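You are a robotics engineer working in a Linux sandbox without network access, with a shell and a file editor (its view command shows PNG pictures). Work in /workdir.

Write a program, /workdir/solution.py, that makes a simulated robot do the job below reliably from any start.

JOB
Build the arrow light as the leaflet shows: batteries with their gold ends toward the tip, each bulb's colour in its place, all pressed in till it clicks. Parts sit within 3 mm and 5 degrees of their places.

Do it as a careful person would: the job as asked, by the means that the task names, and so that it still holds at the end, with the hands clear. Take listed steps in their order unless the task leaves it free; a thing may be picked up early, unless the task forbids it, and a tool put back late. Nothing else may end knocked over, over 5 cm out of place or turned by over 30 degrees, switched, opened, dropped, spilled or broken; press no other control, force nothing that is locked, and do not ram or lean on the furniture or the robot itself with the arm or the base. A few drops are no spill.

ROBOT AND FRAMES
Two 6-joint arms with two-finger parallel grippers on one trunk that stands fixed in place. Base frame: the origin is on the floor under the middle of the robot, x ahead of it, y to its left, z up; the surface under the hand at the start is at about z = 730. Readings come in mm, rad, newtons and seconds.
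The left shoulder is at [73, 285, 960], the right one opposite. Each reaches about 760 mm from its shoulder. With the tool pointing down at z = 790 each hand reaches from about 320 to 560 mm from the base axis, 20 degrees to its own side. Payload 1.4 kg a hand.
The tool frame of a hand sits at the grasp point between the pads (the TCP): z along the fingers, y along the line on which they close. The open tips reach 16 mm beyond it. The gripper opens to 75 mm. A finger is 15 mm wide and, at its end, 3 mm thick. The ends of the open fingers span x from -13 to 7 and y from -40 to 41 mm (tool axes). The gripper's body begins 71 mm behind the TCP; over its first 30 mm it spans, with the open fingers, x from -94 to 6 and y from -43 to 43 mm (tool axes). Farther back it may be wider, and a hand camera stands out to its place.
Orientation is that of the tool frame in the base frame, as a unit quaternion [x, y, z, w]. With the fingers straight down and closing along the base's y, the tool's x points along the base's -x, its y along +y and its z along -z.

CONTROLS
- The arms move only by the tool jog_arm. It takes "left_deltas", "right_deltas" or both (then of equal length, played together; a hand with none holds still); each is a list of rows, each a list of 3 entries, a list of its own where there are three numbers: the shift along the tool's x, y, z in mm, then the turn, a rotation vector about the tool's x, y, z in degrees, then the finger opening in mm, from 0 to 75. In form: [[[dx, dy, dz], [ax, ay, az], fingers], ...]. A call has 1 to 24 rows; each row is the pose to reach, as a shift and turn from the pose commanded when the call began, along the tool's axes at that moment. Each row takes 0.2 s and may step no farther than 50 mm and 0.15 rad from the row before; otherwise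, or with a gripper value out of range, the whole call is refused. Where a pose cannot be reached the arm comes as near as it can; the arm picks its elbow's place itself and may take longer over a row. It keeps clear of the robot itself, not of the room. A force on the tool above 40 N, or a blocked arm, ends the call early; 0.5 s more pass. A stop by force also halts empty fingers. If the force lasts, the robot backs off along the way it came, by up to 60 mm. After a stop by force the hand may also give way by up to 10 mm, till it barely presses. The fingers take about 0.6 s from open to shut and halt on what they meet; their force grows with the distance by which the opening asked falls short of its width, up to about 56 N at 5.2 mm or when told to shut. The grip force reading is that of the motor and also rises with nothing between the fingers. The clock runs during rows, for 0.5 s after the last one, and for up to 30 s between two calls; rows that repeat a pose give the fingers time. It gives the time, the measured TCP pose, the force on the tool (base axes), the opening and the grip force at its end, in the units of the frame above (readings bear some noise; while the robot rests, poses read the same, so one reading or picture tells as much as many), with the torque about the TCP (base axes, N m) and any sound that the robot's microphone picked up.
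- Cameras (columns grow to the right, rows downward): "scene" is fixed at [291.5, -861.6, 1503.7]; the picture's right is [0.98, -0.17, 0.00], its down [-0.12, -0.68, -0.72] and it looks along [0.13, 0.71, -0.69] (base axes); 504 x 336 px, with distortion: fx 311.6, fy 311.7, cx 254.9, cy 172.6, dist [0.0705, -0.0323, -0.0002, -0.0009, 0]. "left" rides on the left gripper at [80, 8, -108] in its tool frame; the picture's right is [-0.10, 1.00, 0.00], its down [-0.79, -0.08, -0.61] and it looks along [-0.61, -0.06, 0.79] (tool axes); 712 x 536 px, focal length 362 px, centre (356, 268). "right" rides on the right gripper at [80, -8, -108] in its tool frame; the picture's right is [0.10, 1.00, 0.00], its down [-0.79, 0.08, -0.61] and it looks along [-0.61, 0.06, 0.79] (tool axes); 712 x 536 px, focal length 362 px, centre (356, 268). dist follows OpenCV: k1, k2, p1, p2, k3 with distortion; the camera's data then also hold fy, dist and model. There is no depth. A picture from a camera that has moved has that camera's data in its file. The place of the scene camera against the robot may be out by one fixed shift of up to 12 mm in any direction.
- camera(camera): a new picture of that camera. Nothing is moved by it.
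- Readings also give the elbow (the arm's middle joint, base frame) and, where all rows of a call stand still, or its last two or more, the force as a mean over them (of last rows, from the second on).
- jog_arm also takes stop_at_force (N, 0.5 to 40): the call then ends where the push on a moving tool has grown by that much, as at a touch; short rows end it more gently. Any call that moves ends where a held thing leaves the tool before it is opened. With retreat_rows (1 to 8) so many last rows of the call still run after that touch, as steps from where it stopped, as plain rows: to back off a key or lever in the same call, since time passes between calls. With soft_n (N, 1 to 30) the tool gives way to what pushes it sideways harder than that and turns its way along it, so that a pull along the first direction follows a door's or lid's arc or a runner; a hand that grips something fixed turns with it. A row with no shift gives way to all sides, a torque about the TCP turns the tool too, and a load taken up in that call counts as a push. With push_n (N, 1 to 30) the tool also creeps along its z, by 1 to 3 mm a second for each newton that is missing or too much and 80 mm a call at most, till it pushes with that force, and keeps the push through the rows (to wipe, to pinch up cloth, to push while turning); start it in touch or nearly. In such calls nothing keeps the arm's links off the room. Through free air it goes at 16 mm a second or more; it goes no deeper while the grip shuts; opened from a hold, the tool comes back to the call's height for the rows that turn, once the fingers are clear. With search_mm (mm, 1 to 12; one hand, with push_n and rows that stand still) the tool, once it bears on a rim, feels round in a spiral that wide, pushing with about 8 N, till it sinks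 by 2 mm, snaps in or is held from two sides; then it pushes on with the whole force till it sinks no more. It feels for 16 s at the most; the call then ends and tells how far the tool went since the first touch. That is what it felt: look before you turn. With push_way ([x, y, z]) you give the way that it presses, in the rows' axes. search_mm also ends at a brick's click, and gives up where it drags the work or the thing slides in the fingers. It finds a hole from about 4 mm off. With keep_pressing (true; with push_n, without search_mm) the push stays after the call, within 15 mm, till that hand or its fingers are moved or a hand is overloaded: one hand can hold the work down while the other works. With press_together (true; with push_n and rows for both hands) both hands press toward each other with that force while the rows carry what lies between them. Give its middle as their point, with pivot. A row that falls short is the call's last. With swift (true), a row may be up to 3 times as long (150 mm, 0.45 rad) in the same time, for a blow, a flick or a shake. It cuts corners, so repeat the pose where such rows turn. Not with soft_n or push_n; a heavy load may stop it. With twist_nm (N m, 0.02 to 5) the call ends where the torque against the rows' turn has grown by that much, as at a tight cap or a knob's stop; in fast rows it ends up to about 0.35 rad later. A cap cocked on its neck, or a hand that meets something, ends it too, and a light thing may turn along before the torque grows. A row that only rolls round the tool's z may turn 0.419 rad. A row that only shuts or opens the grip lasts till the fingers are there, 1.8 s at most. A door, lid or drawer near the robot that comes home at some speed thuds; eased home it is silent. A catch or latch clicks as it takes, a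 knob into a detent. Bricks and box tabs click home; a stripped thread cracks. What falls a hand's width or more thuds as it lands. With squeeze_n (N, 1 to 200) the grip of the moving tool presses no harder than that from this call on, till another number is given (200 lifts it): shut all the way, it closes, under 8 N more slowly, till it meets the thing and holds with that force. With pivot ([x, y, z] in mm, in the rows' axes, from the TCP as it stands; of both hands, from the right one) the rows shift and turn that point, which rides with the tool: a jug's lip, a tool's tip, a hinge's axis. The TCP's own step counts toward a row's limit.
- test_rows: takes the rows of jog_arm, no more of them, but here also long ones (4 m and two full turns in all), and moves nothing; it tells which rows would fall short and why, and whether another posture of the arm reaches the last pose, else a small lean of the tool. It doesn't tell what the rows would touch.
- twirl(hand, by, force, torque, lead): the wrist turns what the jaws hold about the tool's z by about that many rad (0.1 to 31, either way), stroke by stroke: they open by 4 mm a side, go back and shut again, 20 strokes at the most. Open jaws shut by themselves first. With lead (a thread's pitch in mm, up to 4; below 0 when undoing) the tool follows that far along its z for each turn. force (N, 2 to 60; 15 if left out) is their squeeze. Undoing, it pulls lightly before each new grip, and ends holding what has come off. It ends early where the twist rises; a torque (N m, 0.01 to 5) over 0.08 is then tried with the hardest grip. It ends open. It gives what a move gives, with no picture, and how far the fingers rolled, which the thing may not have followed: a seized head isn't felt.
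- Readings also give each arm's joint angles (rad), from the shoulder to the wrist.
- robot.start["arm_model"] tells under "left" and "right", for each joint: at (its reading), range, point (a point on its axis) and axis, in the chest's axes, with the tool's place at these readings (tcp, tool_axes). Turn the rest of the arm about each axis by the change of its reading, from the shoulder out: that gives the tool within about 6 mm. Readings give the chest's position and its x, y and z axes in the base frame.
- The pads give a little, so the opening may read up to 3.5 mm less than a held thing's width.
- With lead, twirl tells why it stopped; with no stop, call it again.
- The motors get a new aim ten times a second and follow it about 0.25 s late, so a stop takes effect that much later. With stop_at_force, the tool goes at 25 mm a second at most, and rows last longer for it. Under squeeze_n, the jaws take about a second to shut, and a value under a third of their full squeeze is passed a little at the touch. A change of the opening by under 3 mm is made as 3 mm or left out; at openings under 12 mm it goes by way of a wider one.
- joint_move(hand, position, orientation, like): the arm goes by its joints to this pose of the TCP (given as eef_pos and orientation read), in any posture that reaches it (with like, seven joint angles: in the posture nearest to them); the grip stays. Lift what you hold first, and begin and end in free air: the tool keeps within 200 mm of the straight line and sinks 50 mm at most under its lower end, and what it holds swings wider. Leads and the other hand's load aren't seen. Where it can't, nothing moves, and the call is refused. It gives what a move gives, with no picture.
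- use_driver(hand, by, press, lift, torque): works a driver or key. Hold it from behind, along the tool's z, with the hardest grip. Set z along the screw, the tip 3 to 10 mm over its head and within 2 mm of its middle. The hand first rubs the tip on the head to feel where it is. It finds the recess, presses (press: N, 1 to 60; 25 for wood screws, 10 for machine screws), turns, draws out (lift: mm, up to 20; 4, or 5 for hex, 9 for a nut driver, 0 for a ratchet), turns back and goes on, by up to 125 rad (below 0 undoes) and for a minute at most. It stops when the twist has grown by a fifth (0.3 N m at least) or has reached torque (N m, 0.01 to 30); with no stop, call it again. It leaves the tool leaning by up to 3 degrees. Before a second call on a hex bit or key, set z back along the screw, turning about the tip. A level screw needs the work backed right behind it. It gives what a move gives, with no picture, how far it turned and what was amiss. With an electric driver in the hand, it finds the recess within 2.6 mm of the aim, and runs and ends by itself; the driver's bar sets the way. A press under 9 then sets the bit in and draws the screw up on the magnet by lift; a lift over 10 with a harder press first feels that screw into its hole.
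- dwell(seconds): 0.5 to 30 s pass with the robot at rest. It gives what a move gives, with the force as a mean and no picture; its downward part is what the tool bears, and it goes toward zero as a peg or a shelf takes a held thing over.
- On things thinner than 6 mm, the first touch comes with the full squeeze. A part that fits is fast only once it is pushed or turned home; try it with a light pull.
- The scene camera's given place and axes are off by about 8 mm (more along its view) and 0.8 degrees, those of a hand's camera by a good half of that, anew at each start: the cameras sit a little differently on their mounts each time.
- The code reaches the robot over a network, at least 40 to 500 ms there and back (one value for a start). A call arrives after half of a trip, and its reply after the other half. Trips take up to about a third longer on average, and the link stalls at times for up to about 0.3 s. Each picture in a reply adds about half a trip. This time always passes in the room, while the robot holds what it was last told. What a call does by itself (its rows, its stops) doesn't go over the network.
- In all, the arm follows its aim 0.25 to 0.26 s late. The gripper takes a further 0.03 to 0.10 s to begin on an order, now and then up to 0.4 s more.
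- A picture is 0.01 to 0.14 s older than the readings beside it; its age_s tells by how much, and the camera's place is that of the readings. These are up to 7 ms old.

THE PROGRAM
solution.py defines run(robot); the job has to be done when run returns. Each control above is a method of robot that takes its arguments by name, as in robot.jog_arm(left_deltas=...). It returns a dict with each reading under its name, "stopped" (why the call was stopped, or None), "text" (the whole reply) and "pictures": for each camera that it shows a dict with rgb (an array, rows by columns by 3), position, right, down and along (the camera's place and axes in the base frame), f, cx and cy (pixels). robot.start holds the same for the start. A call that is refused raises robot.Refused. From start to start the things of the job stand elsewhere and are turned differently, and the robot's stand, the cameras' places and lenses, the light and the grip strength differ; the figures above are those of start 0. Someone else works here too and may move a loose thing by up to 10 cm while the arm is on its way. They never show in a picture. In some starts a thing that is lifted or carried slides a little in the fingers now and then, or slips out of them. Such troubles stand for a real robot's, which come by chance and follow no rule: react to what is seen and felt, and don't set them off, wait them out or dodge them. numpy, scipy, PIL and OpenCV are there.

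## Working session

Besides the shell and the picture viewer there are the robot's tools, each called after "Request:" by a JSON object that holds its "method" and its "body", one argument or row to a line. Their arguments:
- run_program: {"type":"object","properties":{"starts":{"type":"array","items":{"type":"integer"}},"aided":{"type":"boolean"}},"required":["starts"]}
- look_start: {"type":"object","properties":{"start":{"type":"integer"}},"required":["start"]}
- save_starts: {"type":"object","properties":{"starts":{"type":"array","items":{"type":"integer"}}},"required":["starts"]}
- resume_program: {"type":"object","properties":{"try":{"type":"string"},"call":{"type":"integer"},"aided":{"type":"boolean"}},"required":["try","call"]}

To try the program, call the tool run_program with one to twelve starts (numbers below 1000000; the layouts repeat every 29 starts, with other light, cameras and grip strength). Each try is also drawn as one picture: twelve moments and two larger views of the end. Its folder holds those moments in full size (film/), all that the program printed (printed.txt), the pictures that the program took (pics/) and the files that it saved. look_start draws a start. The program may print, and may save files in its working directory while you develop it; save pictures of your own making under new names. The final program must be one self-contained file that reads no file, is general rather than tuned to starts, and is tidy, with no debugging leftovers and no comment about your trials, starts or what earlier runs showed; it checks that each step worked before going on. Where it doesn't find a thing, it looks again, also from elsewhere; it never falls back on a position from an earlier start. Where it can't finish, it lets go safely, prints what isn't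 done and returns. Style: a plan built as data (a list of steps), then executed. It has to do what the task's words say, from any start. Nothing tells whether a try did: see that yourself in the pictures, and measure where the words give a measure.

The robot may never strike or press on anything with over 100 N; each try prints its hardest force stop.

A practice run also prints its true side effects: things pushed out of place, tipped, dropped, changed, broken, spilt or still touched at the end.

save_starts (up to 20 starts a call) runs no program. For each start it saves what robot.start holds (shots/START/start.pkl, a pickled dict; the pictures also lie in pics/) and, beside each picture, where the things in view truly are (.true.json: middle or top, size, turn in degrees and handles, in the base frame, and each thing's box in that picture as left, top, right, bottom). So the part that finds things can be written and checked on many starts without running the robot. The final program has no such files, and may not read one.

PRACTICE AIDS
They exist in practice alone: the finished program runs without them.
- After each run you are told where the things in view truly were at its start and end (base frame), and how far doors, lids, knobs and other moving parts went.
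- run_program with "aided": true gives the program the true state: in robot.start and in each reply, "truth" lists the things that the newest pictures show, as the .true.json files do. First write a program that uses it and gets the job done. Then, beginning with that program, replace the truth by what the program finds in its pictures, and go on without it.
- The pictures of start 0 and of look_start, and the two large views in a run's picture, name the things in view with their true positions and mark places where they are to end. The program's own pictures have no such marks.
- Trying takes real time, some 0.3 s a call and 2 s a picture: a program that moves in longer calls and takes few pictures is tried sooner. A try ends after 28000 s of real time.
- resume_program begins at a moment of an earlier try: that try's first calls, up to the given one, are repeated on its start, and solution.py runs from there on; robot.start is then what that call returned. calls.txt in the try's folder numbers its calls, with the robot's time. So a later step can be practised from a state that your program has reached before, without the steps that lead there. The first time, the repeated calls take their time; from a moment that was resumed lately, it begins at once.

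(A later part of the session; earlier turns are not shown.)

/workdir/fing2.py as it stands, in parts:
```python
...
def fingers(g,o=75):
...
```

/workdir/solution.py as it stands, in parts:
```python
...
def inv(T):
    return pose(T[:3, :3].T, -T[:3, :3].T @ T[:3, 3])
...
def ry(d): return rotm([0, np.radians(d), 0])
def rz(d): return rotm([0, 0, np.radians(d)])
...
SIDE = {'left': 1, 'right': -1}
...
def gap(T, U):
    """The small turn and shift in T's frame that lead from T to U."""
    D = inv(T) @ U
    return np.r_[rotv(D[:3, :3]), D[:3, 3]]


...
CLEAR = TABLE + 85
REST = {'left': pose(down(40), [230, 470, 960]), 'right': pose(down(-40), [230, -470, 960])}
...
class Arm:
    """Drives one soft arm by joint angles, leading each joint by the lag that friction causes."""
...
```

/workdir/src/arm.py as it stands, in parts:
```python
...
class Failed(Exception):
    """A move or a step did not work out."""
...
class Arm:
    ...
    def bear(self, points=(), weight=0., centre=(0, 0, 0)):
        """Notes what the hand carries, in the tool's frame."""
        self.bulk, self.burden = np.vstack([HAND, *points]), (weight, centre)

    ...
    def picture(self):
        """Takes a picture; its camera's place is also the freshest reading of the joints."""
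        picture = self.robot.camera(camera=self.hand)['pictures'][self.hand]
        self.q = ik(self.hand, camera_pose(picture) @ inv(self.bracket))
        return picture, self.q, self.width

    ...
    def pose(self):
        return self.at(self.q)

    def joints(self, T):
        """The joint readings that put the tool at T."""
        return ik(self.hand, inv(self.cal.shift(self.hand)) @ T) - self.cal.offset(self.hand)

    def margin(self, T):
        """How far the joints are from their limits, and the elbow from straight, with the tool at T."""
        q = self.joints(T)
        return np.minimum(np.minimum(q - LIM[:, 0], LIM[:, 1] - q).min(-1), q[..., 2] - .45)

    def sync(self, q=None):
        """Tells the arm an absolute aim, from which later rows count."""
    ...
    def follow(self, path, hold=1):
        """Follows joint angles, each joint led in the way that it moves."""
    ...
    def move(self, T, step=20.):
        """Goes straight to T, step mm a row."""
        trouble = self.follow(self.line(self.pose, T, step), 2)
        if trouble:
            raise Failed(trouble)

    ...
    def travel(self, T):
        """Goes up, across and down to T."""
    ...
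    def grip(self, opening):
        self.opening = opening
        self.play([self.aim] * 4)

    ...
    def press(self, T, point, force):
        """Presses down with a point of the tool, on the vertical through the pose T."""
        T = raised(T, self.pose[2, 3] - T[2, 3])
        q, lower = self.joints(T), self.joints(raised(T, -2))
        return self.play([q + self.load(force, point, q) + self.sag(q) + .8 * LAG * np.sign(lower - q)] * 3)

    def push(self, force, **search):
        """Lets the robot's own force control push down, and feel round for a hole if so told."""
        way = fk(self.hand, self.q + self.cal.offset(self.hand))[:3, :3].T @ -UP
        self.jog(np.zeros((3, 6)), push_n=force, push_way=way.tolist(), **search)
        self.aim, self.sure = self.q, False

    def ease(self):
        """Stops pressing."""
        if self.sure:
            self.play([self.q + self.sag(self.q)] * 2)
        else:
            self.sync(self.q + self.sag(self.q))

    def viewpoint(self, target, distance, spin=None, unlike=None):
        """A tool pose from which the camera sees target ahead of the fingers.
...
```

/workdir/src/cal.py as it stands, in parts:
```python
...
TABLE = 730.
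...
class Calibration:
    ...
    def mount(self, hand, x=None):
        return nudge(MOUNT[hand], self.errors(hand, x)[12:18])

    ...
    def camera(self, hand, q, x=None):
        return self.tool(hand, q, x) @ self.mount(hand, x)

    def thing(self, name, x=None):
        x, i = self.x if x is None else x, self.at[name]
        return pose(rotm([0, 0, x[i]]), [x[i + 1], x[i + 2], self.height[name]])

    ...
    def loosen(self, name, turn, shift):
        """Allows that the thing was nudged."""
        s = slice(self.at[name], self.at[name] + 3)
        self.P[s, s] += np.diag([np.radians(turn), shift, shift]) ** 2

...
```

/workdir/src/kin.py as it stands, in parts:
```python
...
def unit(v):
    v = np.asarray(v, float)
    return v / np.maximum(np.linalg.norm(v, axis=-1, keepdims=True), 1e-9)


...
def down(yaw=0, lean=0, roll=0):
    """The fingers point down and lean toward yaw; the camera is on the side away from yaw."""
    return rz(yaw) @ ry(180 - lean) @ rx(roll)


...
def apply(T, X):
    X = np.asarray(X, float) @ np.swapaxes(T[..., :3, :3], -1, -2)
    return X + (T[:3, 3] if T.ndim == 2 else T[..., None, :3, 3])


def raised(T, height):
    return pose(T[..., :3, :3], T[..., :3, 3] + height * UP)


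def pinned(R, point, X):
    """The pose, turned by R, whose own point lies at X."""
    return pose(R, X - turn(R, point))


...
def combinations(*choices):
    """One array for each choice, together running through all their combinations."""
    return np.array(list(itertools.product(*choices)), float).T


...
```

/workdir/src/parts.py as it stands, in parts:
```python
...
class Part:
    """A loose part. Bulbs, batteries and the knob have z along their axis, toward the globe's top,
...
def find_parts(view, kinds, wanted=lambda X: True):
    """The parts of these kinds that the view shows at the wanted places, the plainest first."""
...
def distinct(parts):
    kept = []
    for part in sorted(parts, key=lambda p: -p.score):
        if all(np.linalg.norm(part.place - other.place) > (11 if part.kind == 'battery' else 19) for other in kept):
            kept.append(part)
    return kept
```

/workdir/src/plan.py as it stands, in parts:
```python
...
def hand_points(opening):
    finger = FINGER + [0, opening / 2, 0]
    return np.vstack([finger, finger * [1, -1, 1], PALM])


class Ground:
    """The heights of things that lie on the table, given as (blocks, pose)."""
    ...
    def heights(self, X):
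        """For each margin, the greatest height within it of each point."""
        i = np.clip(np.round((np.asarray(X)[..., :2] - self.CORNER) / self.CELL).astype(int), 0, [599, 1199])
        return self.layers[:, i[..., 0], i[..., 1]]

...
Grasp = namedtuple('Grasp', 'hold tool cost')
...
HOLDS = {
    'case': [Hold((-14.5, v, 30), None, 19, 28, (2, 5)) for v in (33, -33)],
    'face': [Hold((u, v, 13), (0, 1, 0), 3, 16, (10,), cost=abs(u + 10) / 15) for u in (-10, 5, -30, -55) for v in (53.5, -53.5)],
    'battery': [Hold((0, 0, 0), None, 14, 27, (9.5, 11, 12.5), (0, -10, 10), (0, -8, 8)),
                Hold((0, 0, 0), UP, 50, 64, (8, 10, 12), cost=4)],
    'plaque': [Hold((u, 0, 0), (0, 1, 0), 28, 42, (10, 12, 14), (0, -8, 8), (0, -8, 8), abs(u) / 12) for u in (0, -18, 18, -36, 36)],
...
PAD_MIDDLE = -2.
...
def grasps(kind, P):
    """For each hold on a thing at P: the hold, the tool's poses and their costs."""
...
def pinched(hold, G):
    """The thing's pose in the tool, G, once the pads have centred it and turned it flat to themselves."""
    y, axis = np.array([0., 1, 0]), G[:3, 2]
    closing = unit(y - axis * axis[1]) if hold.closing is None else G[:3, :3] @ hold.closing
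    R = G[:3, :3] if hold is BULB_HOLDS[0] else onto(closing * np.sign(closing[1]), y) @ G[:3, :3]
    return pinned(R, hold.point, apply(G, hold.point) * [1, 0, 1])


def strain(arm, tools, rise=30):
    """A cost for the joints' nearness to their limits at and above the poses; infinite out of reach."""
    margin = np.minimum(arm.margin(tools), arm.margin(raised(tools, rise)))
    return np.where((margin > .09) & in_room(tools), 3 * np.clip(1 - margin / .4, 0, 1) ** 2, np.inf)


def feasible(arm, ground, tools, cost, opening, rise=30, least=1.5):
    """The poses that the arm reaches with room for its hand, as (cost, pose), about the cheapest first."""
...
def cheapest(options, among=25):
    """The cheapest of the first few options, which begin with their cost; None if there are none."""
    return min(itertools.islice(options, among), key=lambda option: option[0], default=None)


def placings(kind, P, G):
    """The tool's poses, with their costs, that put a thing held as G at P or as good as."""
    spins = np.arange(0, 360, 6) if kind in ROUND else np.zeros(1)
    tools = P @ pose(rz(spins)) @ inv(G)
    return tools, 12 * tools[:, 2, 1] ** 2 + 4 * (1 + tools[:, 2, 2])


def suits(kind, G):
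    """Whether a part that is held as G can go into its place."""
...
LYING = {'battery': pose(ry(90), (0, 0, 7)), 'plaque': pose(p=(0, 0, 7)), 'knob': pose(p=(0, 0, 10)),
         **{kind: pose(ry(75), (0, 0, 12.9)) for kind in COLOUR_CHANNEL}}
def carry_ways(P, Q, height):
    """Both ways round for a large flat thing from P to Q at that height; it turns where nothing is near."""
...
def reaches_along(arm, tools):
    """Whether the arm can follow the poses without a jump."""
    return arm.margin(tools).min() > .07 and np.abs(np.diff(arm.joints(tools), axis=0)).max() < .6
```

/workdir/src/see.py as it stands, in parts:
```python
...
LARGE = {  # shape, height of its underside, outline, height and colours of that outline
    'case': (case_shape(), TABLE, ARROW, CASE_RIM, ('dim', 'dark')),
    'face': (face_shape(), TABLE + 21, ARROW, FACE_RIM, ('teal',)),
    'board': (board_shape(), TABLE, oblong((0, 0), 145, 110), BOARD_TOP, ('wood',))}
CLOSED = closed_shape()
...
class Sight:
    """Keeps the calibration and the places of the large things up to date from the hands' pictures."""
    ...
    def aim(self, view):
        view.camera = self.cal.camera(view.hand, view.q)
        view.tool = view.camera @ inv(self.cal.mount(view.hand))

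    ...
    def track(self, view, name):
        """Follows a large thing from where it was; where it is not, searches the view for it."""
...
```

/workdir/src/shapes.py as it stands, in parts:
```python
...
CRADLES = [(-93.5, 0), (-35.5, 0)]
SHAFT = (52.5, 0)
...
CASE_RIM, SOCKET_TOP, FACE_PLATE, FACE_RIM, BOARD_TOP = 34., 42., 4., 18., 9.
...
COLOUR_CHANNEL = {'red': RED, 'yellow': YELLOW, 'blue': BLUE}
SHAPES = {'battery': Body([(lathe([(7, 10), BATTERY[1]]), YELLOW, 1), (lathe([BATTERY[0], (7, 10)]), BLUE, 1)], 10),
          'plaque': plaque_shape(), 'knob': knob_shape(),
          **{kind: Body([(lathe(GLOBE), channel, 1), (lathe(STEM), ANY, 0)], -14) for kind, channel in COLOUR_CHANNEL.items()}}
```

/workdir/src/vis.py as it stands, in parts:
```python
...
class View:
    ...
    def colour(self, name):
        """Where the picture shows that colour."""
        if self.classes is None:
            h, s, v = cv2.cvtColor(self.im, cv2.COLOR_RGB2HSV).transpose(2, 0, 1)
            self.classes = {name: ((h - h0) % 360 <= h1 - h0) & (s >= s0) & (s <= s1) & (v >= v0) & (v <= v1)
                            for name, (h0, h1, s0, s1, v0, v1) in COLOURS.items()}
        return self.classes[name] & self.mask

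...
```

```bash
cd /workdir && cat > src/job.py <<'E'
# ---------------------------------------------------------------- the plan

Step = namedtuple('Step', 'name kind seat')
Step.__doc__ = """One thing to do. seat is the part's pose in the case once it is pressed in."""


def bulb(colour, where, u, v):
    return Step(f'{colour} bulb {where}', colour, pose(p=(u, v, 59.5)))


PLAN = [
    Step('case', 'case', None),
    Step('battery at the tail', 'battery', pose(ry(90), (*CRADLES[0], 21))),
    Step('battery in the middle', 'battery', pose(ry(90), (*CRADLES[1], 21))),
    Step('face', 'face', pose(p=(0, 0, CASE_RIM))),
    Step('knob', 'knob', pose(p=(*SHAFT, 48))),
    Step('plaque', 'plaque', pose(p=(-64.5, 0, 45))),
    bulb('red', 'at the tail', -114.5, -33),
    bulb('red', 'at the neck', -14.5, 33),
    bulb('red', 'on the wing', 49.5, -52),
    bulb('yellow', 'right of the plaque', -64.5, -33),
    bulb('yellow', 'left of the plaque', -64.5, 33),
    bulb('yellow', 'at the tip', 105.5, 0),
    bulb('blue', 'at the tail', -114.5, 33),
    bulb('blue', 'at the neck', -14.5, -33),
    bulb('blue', 'on the wing', 49.5, 52)]

Fitting = namedtuple('Fitting', 'hands hover entry rest top straddle')
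Fitting.__doc__ = """How a kind of part goes in. hover, entry and rest are heights over its seat: for a last look, where it meets
its place, and where it lies till pressed. The fingers press on it top above its middle, straddle apart."""
FITTINGS = {
    'battery': Fitting(('right', 'left'), 50, 14, 6, 5.7, 8),
    'face': Fitting(('left',), 40, 8, 0, None, None),
    'knob': Fitting(('left', 'right'), 38, 11, 1, 10, 8),
    'plaque': Fitting(('right', 'left'), 35, 8, 1, 7, 12),
    **{kind: Fitting(('right', 'left'), 37, 15, 1, 13.3, 12) for kind in COLOUR_CHANNEL}}
WEIGHTS = {'case': 6.8, 'face': 2.6}
USUAL_GRIPS = {'battery': pose(ry(90), (PAD_MIDDLE, 0, 10)), 'knob': pose(ry(180), (PAD_MIDDLE, 0, 9)),
               'plaque': pose(ry(180), (PAD_MIDDLE, 0, 10)), **{kind: pose(ry(217), (PAD_MIDDLE, 0, 7)) for kind in COLOUR_CHANNEL}}
FINGERTIPS, FLEX = np.array([1., 0, 15.5]), .27
ROUNDS = {  # where each hand looks first: place, distance and turn of the hand
    'left': [(400, 430, 400, -30), (520, 330, 330, 60), (560, 120, 400, -60), (450, 0, 380, 0)],
    'right': [(380, -480, 400, 30), (500, -300, 330, 90), (640, -250, 400, 0), (480, -280, 330, -90), (540, -60, 400, 60), (380, -100, 400, 0)]}
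Held = namedtuple('Held', 'part hold G')


def pressings(step, C):
    """The tool's poses, with their costs, from which the fingertips press the step's part into the case at C."""
    fitting = FITTINGS[step.kind]
    yaw, lean = combinations(range(0, 360, 180 if step.kind == 'battery' else 15), (0, -10, 10, 20))
    top = (C @ step.seat)[:3, 3] + (fitting.rest + fitting.top) * UP
    return pinned(C[:3, :3] @ down(yaw, lean), FINGERTIPS, top), (lean / 10) ** 2


def arrow(C, steps):
    """The case at C with the steps' parts in it, as (blocks, pose)."""
    closed = any(step.kind == 'face' for step in steps)
    return [((CLOSED if closed else LARGE['case'][0]).blocks, C)] + [
        (SHAPES[step.kind].blocks, C @ step.seat) for step in steps if step.kind in LYING]


def working_poses():
    """For all putting in and pressing: the hand, the tool's poses in the case's frame, and their costs."""
    home, found = pose(p=(400, 0, TABLE)), []
    for i, step in enumerate(PLAN):
        if step.kind in LYING:
            ground, fitting = Ground(arrow(home, PLAN[:i])), FITTINGS[step.kind]
            grips = [pose(rz(flip)) @ USUAL_GRIPS[step.kind] for flip in ((0, 180) if step.kind in ('battery', 'plaque') else (0,))]
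            inserts = [placings(step.kind, raised(home @ step.seat, fitting.rest), G) for G in grips]
            for (tools, cost), opening in ((map(np.concatenate, zip(*inserts)), HOLDS[step.kind][0].width + 7),
                                           (pressings(step, home), fitting.straddle)):
                room = np.array([ground.room(X) for X in apply(tools, hand_points(opening))])
                found.append((fitting.hands[0], inv(home) @ tools[room > 1], cost[room > 1] + 6 / room[room > 1]))
    return found


# ---------------------------------------------------------------- doing the job

class Job:
    """Knows where everything is, and works through the steps."""

    def __init__(self, robot):
        self.sight = Sight()
        self.cal = self.sight.cal
        self.arms = {hand: Arm(robot, hand, self.cal) for hand in SIDE}
        self.arm, self.held, self.face_board = self.arms['right'], None, None
        self.loose, self.placed, self.clicked = [], [], []
        self.working_poses = working_poses()

    # ------------------------------------------------------------ knowing where things are

    @property
    def case(self):
        return self.cal.thing('case')

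    def furniture(self, case=True):
        things = arrow(self.case, self.placed) if case and 'case' in self.cal.height else []
        things += [(LARGE['board'][0].blocks, self.cal.thing('board'))] if 'board' in self.cal.height else []
        return things + ([] if self.face_board is None else [(FACE_BOARD, self.face_board)])

    def ground(self, without=None, case=True):
        return Ground(self.furniture(case) + [(SHAPES[part.kind].blocks, part.T) for part in self.loose if part is not without])

    def use(self, hand):
        """Gives that arm, with the other one out of the way."""
        if self.arm.hand != hand:
            self.arm.travel(REST[self.arm.hand])
            self.arm = self.arms[hand]
            self.arm.sure = False
        return self.arm

    def look(self):
        """Takes a picture, and follows the case and the bulb board in it."""
        view = self.sight.view(self.arm.hand, self.arm.picture())
        rest, behind_face = view.without(self.fitted()), self.held is not None and self.held.part.kind == 'face'
        if behind_face:
            rest.mask &= cv2.dilate(view.colour('teal').astype(np.uint8), np.ones((5, 5), np.uint8)) == 0
        elif self.held:
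            rest = rest.without([(self.blocks(self.held.part.kind), view.tool @ self.held.G)])
        for name in ('case', 'board'):
            self.sight.track(rest, name, glimpse=behind_face)
        self.sight.aim(view)
        return view

    def fitted(self):
        return arrow(self.case, self.placed)[1:] if self.placed else []

    @staticmethod
    def blocks(kind):
        return (LARGE['case'][0] if kind == 'case' else SHAPES[kind]).blocks

    def look_at(self, target, distance, **how):
        self.arm.travel(self.arm.viewpoint(target, distance, **how))
        return self.look()

    def sweep(self, hands):
        """Views of the table from all the places that the hands can look from."""
        for (distance, spin), hand in itertools.product(((330, 0), (260, 60), (280, -60)), hands):
            for x, y in [(330, 60), (520, 60), (660, 200), (500, 260), (330, 260), (230, 350), (380, 480), (560, 480)]:
                try:
                    self.use(hand)
                    yield self.look_at((x, y * SIDE[hand], TABLE), distance, spin=spin * SIDE[hand])
                except Failed:
                    continue

    def note_parts(self, view, around=None):
        """Brings the list of loose parts up to date from the view; gives those that it shows."""
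        kinds = {step.kind for step in PLAN[1:] if step not in self.placed}
        found = find_parts(view.without(self.fitted()), kinds, Ground(self.furniture()),
                           lambda X: around is None or np.linalg.norm((X - around)[:2]) < 110)
        close = [part for part in found if view.distance(part.place) < 340]
        self.loose = distinct(found + [old for old in self.loose if not any(old.overlaps(new) for new in close)])
        return [part for part in found if part in self.loose]

    def survey(self):
        """Looks over the table with both hands, which also calibrates them."""
        views = []
        for hand, names in (('left', ('face', 'case')), ('right', ('board', 'case'))):
            arm, shots = self.use(hand), []
            for x, y, distance, spin in ROUNDS[hand]:
                arm.travel(arm.viewpoint((x, y, TABLE), distance, spin))
                shots.append(arm.picture())
            views += self.sight.survey(hand, shots, names)
        if 'face' in self.cal.height:
            self.face_board = raised(self.cal.thing('face'), TABLE - self.cal.height['face'])
        for view in views:
            self.note_parts(view)

    def find_case(self):
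        """Looks at the case, wherever it is now."""
        if 'case' in self.cal.height:
            for distance, spin in ((290, None), (380, 45), (380, -45)):
                if 'case' in self.look_at(self.case[:3, 3] + 30 * UP, distance, spin=spin).found:
                    return
        if not any('case' in view.found for view in self.sweep([self.arm.hand] if self.held else ['right', 'left'])):
            raise Failed('the case is not to be seen')

    def find(self, kind):
        """A loose part of that kind, just seen from close by."""
        hands = FITTINGS[kind].hands
        views = self.sweep(hands)
        while True:
            known = [part for part in self.loose if part.kind == kind]
            if known:
                part = min(known, key=lambda p: (p.snags, -p.score))
                self.use(hands[-1] if part.place[1] * SIDE[hands[0]] < -170 else hands[0])
                if part := self.inspect(part):
                    return part
            elif view := next(views, None):
                self.note_parts(view)
            else:
                raise Failed(f'no {kind} is to be seen')

    def inspect(self, part):
        """The part as seen from close by, or None if it is not there."""
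        self.loose.remove(part)
        unlike = None
        for distance in (320, 380) if part.kind == 'face' else (215, 260):
            view = self.look_at(part.place, distance, unlike=unlike)
            same = [new for new in self.note_parts(view, part.place) if new.kind == part.kind]
            if same:
                new = min(same, key=lambda p: np.linalg.norm(p.place - part.place))
                new.snags = part.snags
                return new
            unlike = unit(part.place - view.camera[:3, 3])
        return None

    # ------------------------------------------------------------ taking, carrying and letting go

    def close_on(self, part, grasp):
        """Goes down on the part from above, grips it and checks the grip."""
        arm, hold = self.arm, grasp.hold
        arm.move(raised(grasp.tool, 24), 8)
        arm.move(grasp.tool, 5)
        if arm.pose[2, 3] - grasp.tool[2, 3] > 6:
            raise Failed(f'the fingers did not get down round the {part.kind}')
        arm.grip(0)
        self.held = Held(part, hold, pinched(hold, inv(arm.pose) @ part.T))
        self.check_grip()
        G = self.held.G
        arm.bear([apply(G, block) for block in self.blocks(part.kind)], WEIGHTS.get(part.kind, 0), apply(G, (-12, 0, 0)))
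        self.loose = [other for other in self.loose if other is not part]
        arm.move(raised(grasp.tool, 45), 6)

    def gripping(self):
        width = self.held.hold.width
        return max(width - 5, 1.2) < self.arm.width < width + 4

    def check_grip(self):
        if not self.gripping():
            raise Failed(f'the {self.held.part.kind} is not in the fingers')

    def feel(self, view):
        """Measures in the view how the part sits in the fingers."""
        self.check_grip()
        part, hold, G = self.held
        view = view.from_tool(self.cal.mount(view.hand), self.arm.width)
        self.held = Held(part, hold, in_hand(view, part.kind, G))

    def let_go(self):
        arm = self.arm
        arm.grip(min(max(arm.width + 8, 12), 75))
        arm.bear()
        self.held = None
        arm.move(raised(arm.pose, 38), 7)

    def carry_height(self, kind):
        return TABLE + (68 if kind == 'case' else 72)

    def way_for(self, arm, kind, P, Q, G):
        """The tool's poses on a way along which the arm can carry a large thing from P to Q, or None."""
        for way in carry_ways(P, Q, self.carry_height(kind)):
            if reaches_along(arm, np.concatenate([way, [Q]]) @ inv(G)):
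                return way @ inv(G)
        return None

    def bring(self, tool):
        """Takes what the hand holds to that pose of the tool."""
        arm, (part, _, G) = self.arm, self.held
        if part.kind in WEIGHTS and np.linalg.norm((arm.pose @ G - tool @ G)[:2, 3]) > 15:
            way = self.way_for(arm, part.kind, arm.pose @ G, tool @ G, G)
            if way is None:
                raise Failed(f'no way to carry the {part.kind}')
            arm.move(way[0], 8)
            if trouble := arm.follow(list(arm.joints(way))):
                raise Failed(trouble)
            arm.move(tool, 8)
            arm.sync(arm.aim)
        elif np.linalg.norm(gap(arm.pose, tool) * [50, 50, 50, 1, 1, .5]) < 25 and arm.sure:
            arm.move(tool, 8)
        else:
            arm.travel(tool)
        self.check_grip()

    def put_down(self, tool):
        """Lowers what the hand holds onto the table, and lets go."""
        self.arm.move(raised(tool, 9), 7)
        self.arm.move(tool, 3)
        self.let_go()

    def recover(self):
        """After a failure: lets go safely of what is held, and takes the hand up."""
        arm = self.arm
        try:
            if not arm.sure:
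                arm.ease()
            if self.held and self.gripping():
                arm.move(raised(arm.pose, 25), 6)
                self.set_aside()
            elif self.held:
                self.drop_it()
            elif arm.pose[2, 3] < CLEAR:
                arm.move(raised(arm.pose, 35), 7)
        except Failed:
            if self.held:
                self.drop_it()

    def drop_it(self):
        """Opens the hand, low over the table if something is in it, and notes where the part should be."""
        arm, (part, _, G) = self.arm, self.held
        place = arm.pose @ G
        try:
            if arm.width > 1.2 and place[2, 3] > TABLE + 35:
                arm.push(3)
                arm.ease()
            self.let_go()
        except Failed:
            self.held = None
        if part.kind != 'case' and part not in self.loose:
            self.loose.append(Part(part.kind, raised(place, TABLE + 15 - place[2, 3]), 1000, part.snags))

    # ------------------------------------------------------------ the case

    def awkwardness(self, C):
        """How hard the arms would find the work with the case at C."""
        return sum((strain(self.arms[hand], C @ tools, 40) + cost).min() for hand, tools, cost in self.working_poses)

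    def face_grasp(self, face, C):
        """The best grasp with which the left hand can put the face on the case at C, or None."""
        arm, ground, seat = self.arms['left'], Ground([(SHAPES['face'].blocks, face.T)]), C @ PLAN[3].seat
        options = [cheapest(((cost, Grasp(hold, tool, cost)) for cost, tool in
                             feasible(arm, ground, tools, costs + strain(arm, seat @ inv(face.T) @ tools, 45), hold.opening, 50, 0)
                             if self.way_for(arm, 'face', face.T, seat, inv(tool) @ face.T) is not None), 3)
                   for hold, tools, costs in grasps('face', face.T)]
        best = cheapest(filter(None, options))
        return best and best[1]

    def free_places(self, xs, yaws):
        """The poses at which the case would stand free, with the room round it."""
        ground = self.ground(case=False)
        x, y, yaw = combinations(xs, range(-100, 161, 20), yaws)
        for C in pose(rz(yaw), np.c_[x, y, np.full(len(x), TABLE)]):
            X = apply(C, CASE_FOOT)
            if X[:, 0].min() > STAND_FRONT and X[:, 0].max() < LEAFLET and (room := ground.room(X)) >= 9:
                yield C, room

    def place_case(self):
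        """Stands the case where both arms can do all the work on it."""
        for _ in range(5):
            self.find_case()
            faces = [part for part in self.loose if part.kind == 'face']
            face = max(faces, key=lambda part: part.score) if faces else self.find('face')
            rated = sorted(((self.awkwardness(C) + 30 / room, C) for C, room in
                            self.free_places(range(280, 421, 15), range(0, 360, 12))), key=lambda r: r[0])
            best = next((r for r in rated[:60] if np.isfinite(r[0]) and self.face_grasp(face, r[1])), (np.inf, None))
            if self.awkwardness(self.case) < best[0] + 6 and self.face_grasp(face, self.case):
                return
            if best[1] is None:
                raise Failed('no room for the case')
            self.move_case(best[1])
        raise Failed('the case does not stay in place')

    def move_case(self, goal):
        """Carries the case to goal, or as far toward it as one grasp allows."""
        C, ground = self.case, self.ground()
        holds = sorted(((cost, arm, Grasp(hold, tool, cost)) for arm in self.arms.values() for hold, tools, costs in grasps('case', C)
                        for cost, tool in itertools.islice(feasible(arm, ground, tools, costs, hold.opening, 70), 60)), key=lambda h: h[0])
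        stops = sorted((Q for Q, _ in self.free_places(range(300, 501, 25), range(0, 360, 20))),
                       key=lambda Q: np.linalg.norm(gap(Q, goal) * [90, 90, 90, 1, 1, 1]))
        for Q in [goal] + stops[:150]:
            for _, arm, grasp in holds:
                G = inv(grasp.tool) @ C
                if strain(arm, Q @ inv(G), 70) < 2 and self.way_for(arm, 'case', C, Q, G) is not None:
                    self.use(arm.hand).opening = grasp.hold.opening
                    arm.travel(raised(grasp.tool, 55))
                    if 'case' not in self.look().found or np.linalg.norm((self.case - C)[:3, 3]) > 15:
                        return
                    self.close_on(Part('case', self.case), grasp._replace(tool=self.case @ inv(G)))
                    self.bring(raised(Q @ inv(self.held.G), 30))
                    self.put_down(raised(Q @ inv(self.held.G), -1))
                    return self.cal.place('case', Q, 5, 8)
        raise Failed('no way to move the case')

    # ------------------------------------------------------------ the small parts

    def placing(self, arm, ground, step, G, bias=np.zeros(3)):
        """The best (cost, pose) of the tool for putting in the step's part when it is held as G, or None."""
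        fitting = FITTINGS[step.kind]
        tools, cost = placings(step.kind, pose(p=bias) @ raised(self.case @ step.seat, fitting.rest), G)
        if step.kind == 'face':
            return cost[0], tools[0]
        if self.held:
            cost = cost + .5 * np.abs(arm.joints(tools) - arm.q).max(1)
        return cheapest(feasible(arm, ground, tools, cost, HOLDS[step.kind][0].width + 7, fitting.hover, 0), 12)

    def direct_grasp(self, arm, ground, step, P, among=12):
        """The best grasp on a part at P with which it can go straight into its place, or None."""
        hold, tools, costs = next(grasps(step.kind, P))
        options = []
        for hold, tools, costs in grasps(step.kind, P):
            fit = suits(step.kind, inv(tools) @ P) & (hold.closing is not UP)
            for cost, tool in itertools.islice(feasible(arm, ground, tools[fit], costs[fit], hold.opening, 45), among):
                if onward := self.placing(arm, ground, step, pinched(hold, inv(tool) @ P)):
                    options.append((cost + onward[0], Grasp(hold, tool, cost + onward[0])))
        return options and cheapest(options, len(options))[1] or None

    def any_grasp(self, arm, ground, part):
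        for least in (1.5, 0):
            options = [(best[0], Grasp(hold, best[1], best[0])) for hold, tools, costs in grasps(part.kind, part.T)
                       if (best := cheapest(feasible(arm, ground, tools, costs, hold.opening, 45, least), 60))]
            if options:
                return cheapest(options)[1]
        return None

    def choose_grasp(self, step, part):
        """The grasp for the part, and whether it takes the part straight to its place."""
        if part.kind == 'face':
            return self.face_grasp(part, self.case), True
        ground = self.ground(without=part)
        sure_of_it = part.flat or part.kind not in COLOUR_CHANNEL or part.snags
        grasp = self.direct_grasp(self.arm, ground, step, part.T) if sure_of_it else None
        return (grasp, True) if grasp else (self.any_grasp(self.arm, ground, part), False)

    def pick_up(self, step, part):
        """Picks the part up; tells whether it is held so that it can go in."""
        arm = self.arm
        grasp, direct = self.choose_grasp(step, part)
        for _ in range(3):
            if grasp is None:
                break
            arm.opening = grasp.hold.opening
            arm.travel(raised(grasp.tool, 45))
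            view, before = self.look(), part.T
            if not refit(view.without(self.fitted()), part, Ground(self.furniture())):
                raise Failed(f'the {part.kind} is not where it was')
            tool = followed(grasp, before, part)
            if np.linalg.norm(gap(grasp.tool, tool) * [50, 50, 50, 1, 1, 1]) < 16 and arm.margin(tool) > .05:
                self.close_on(part, grasp._replace(tool=tool))
                self.feel(self.look())
                return direct
            grasp, direct = self.choose_grasp(step, part)
        raise Failed(f'no way to take the {part.kind}')

    def set_aside(self, step=None):
        """Lays the part down in the open, if possible so that the next grasp takes it to the step's place."""
        arm, (part, hold, G) = self.arm, self.held
        if part.kind in WEIGHTS:
            self.bring(raised(part.T @ inv(G), 30))
            self.put_down(part.T @ inv(G))
            self.loose += [part] if part.kind == 'face' else []
            return
        ground = self.ground()
        x, y, yaw = combinations(range(250, 431, 30), SIDE[arm.hand] * np.arange(130, 491, 40), range(0, 360, 20))
        spots = pose(rz(yaw), np.c_[x, y, np.full(len(x), TABLE)])
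        crowding = (ground.heights(apply(spots, SURROUNDINGS))[-1] > TABLE) @ SURROUNDINGS_WEIGHT
        usual = (spots @ LYING[part.kind]) @ inv(NEXT_GRIPS[part.kind])
        cost = crowding + np.minimum(strain(arm, usual, 45), 6) + np.abs(x - 320) / 100 + np.abs(np.abs(y) - 300) / 200
        options = []
        for i in np.argsort(cost)[:400]:
            P = spots[i] @ LYING[part.kind]
            if best := cheapest(feasible(arm, ground, *placings(part.kind, P, G), hold.opening, 45, 0), 3):
                onward = step and self.direct_grasp(arm, ground, step, P, 3)
                options.append((cost[i] + best[0] + (onward.cost if onward else 30), best[1], P))
                if len(options) > 60 or sum(option[0] < 30 for option in options) > 8:
                    break
        if not options:
            raise Failed(f'nowhere to lay the {part.kind}')
        _, tool, P = cheapest(options, len(options))
        arm.travel(raised(tool, 35))
        self.feel(self.look())
        tool = pinned(tool[:3, :3], self.held.G[:3, 3], P[:3, 3])
        lowest = min(apply(tool @ self.held.G, block)[:, 2].min() for block in SHAPES[part.kind].blocks)
        self.put_down(raised(tool, TABLE - lowest))
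        self.loose.append(Part(part.kind, P, 1000, part.snags))

    def fetch(self, step):
        """Ends with a part for the step in the hand, held so that it can go in."""
        for _ in range(4):
            part = self.find(step.kind)
            if step.kind == 'face':
                self.look_from_seat(step, part)
            try:
                if self.pick_up(step, part):
                    return
            except Failed:
                part.snags += 1
                raise
            self.set_aside(step)
        raise Failed(f'the {step.kind} does not lie right')

    def look_from_seat(self, step, face):
        """Looks at the case with the arm as it will be over it, since the face will hide it."""
        if grasp := self.face_grasp(face, self.case):
            for height in (110, 70):
                self.arm.travel(raised(self.case @ step.seat @ inv(face.T) @ grasp.tool, height))
                if 'case' not in self.look().found:
                    self.find_case()

    def line_up(self, step, bias):
        """Hovers over the part's place till case and part are seen as expected; gives the tool's pose at rest."""
        fitting, ground, last = FITTINGS[step.kind], self.ground(), None
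        for _ in range(5):
            best = self.placing(self.arm, ground, step, self.held.G, bias)
            if best is None:
                raise Failed(f'the {step.kind} cannot go in as it is held')
            if last is not None and np.linalg.norm(gap(last, best[1]) * [40, 40, 40, 1, 1, 1]) < 8:
                return best[1]
            last = best[1]
            self.bring(raised(last, fitting.hover - fitting.rest))
            view = self.look()
            self.feel(view)
            if 'case' not in view.found:
                if step.kind == 'face':
                    break
                self.find_case()
                last = None
            ground = self.ground()
        raise Failed(f'the {step.kind} does not line up')

    def height_over(self, tool):
        """How far the hand is above that pose, allowing for the arm's give."""
        return self.arm.pose[2, 3] - tool[2, 3] + FLEX * max(self.arm.force[2], 0)

    def lower(self, step, tool):
        """Lowers the part to its rest, feeling for the way in if it lands on a rim; tells whether it got there."""
        arm, depth = self.arm, FITTINGS[step.kind].entry - FITTINGS[step.kind].rest
        arm.move(raised(tool, depth + 7), 5)
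        for height in np.linspace(depth, -2, int(depth / 6) + 2)[1:]:
            arm.move(raised(tool, height), 4)
            if self.height_over(tool) > max(height + 4.5, depth / 2):
                arm.push(9, search_mm=5)
                break
        sunk = self.height_over(tool) < depth / 2
        arm.ease()
        self.cal.loosen('case', .3, 1)
        return sunk

    def put_in(self, step):
        """Puts the held part in its place and lets go."""
        for ahead in (0, 0, 3, -3):
            clicks = self.arm.clicks
            tool = self.line_up(step, ahead * unit(self.arm.pose[:3, 0] * [1, 1, 0]))
            if self.lower(step, tool):
                self.placed.append(step)
                self.clicked += [step] * (self.arm.clicks > clicks)
                self.sight.close(step.kind == 'face' or self.sight.closed)
                return self.let_go()
            self.arm.move(raised(self.arm.pose, 20), 5)
        self.held.part.snags += 1
        raise Failed(f'the {step.kind} does not go in')

    def shows(self, view, step):
        """Whether the view shows the step's part in its place."""
        if step.kind == 'face':
            return 'case' in view.found
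        others = [(SHAPES[other.kind].blocks, self.case @ other.seat) for other in self.placed
                  if other is not step and other.kind in COLOUR_CHANNEL]
        rest = 0 if step in self.clicked else FITTINGS[step.kind].rest
        return is_at(view.without(others), step.kind, raised(self.case @ step.seat, rest))

    def confirm(self, step):
        """Makes sure, from up to three places, that the step's part is in its place."""
        for distance, spin in ((200, None), (230, 60), (230, -60)):
            if self.shows(self.look_at((self.case @ step.seat)[:3, 3], distance + 90 * (step.kind == 'face'), spin=spin), step):
                return
        self.placed.remove(step)
        self.clicked = [other for other in self.clicked if other is not step]
        self.sight.close(PLAN[3] in self.placed)
        self.loose.append(Part(step.kind, raised(self.case @ step.seat, 8), 1000))
        raise Failed(f'the {step.name} is not in its place')

    def press_home(self, step, hard):
        """Presses on the part, harder and harder, till it clicks."""
        fitting = FITTINGS[step.kind]
        arm, seen = self.use(fitting.hands[0]), False
        arm.opening = fitting.straddle
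        for _ in range(3):
            C, ground = self.case, Ground(arrow(self.case, [other for other in self.placed if other is not step]))
            tools, cost = pressings(step, C)
            best = cheapest(feasible(arm, ground, tools, cost + .5 * np.abs(arm.joints(tools) - arm.q).max(1), arm.opening, 30, 0))
            if best is None:
                raise Failed(f'no way to press the {step.kind}')
            arm.travel(raised(best[1], 30))
            view = self.look()
            if 'case' not in view.found:
                self.find_case()
            elif seen := np.linalg.norm((self.case - C)[:3, 3]) < 10:
                break
        if not seen:
            raise Failed('the case is not to be seen')
        tool, clicks = self.case @ inv(C) @ best[1], arm.clicks
        if not self.shows(view, step):
            self.confirm(step)
            arm.travel(raised(tool, 30))
        arm.move(raised(tool, 8), 5)
        arm.move(raised(tool, 1), 3)
        for force in (6, 11, 16, 20, 24, 27, 30):
            if arm.press(tool, FINGERTIPS, force) or arm.clicks > clicks or abs(self.height_over(tool)) > 7:
                break
        if hard and arm.clicks == clicks and abs(self.height_over(tool)) < 7:
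            arm.push(30)
        self.clicked += [step] * (arm.clicks > clicks)
        arm.ease()
        arm.move(raised(arm.pose, 30), 7)
        self.cal.loosen('case', .3, 1)

    # ------------------------------------------------------------ the steps

    def attempt(self, step):
        if step.kind == 'case':
            if not self.sight.white:
                self.survey()
            return self.place_case()
        if step not in self.placed:
            self.fetch(step)
            self.put_in(step)
        for hard in (False, True, True):
            if step.kind == 'face' or step in self.clicked:
                break
            self.press_home(step, hard)
        self.confirm(step)
        if step.kind != 'face' and step not in self.clicked:
            print(f'The {step.name} is in place and pressed, but no click was heard.')

    def do(self, step):
        """Tries the step till it has worked; tells whether it has."""
        for _ in range(8):
            try:
                self.attempt(step)
                return True
            except Failed as trouble:
                print(f'{step.name}: {trouble}')
                self.recover()
        return False

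    def finish(self):
        """Takes both hands away."""
        for arm in (self.arm, self.arms['left' if self.arm.hand == 'right' else 'right']):
            try:
                arm.sure = False
                arm.travel(REST[arm.hand])
            except Failed as trouble:
                print(f'The {arm.hand} hand did not get clear: {trouble}')


def run(robot):
    job = Job(robot)
    done = list(itertools.takewhile(job.do, PLAN))
    job.finish()
    left = [step.name for step in PLAN[len(done):]]
    print('Not done: ' + ', '.join(left) if left else 'The arrow light is built.')
E
```

```text
(no output)
```

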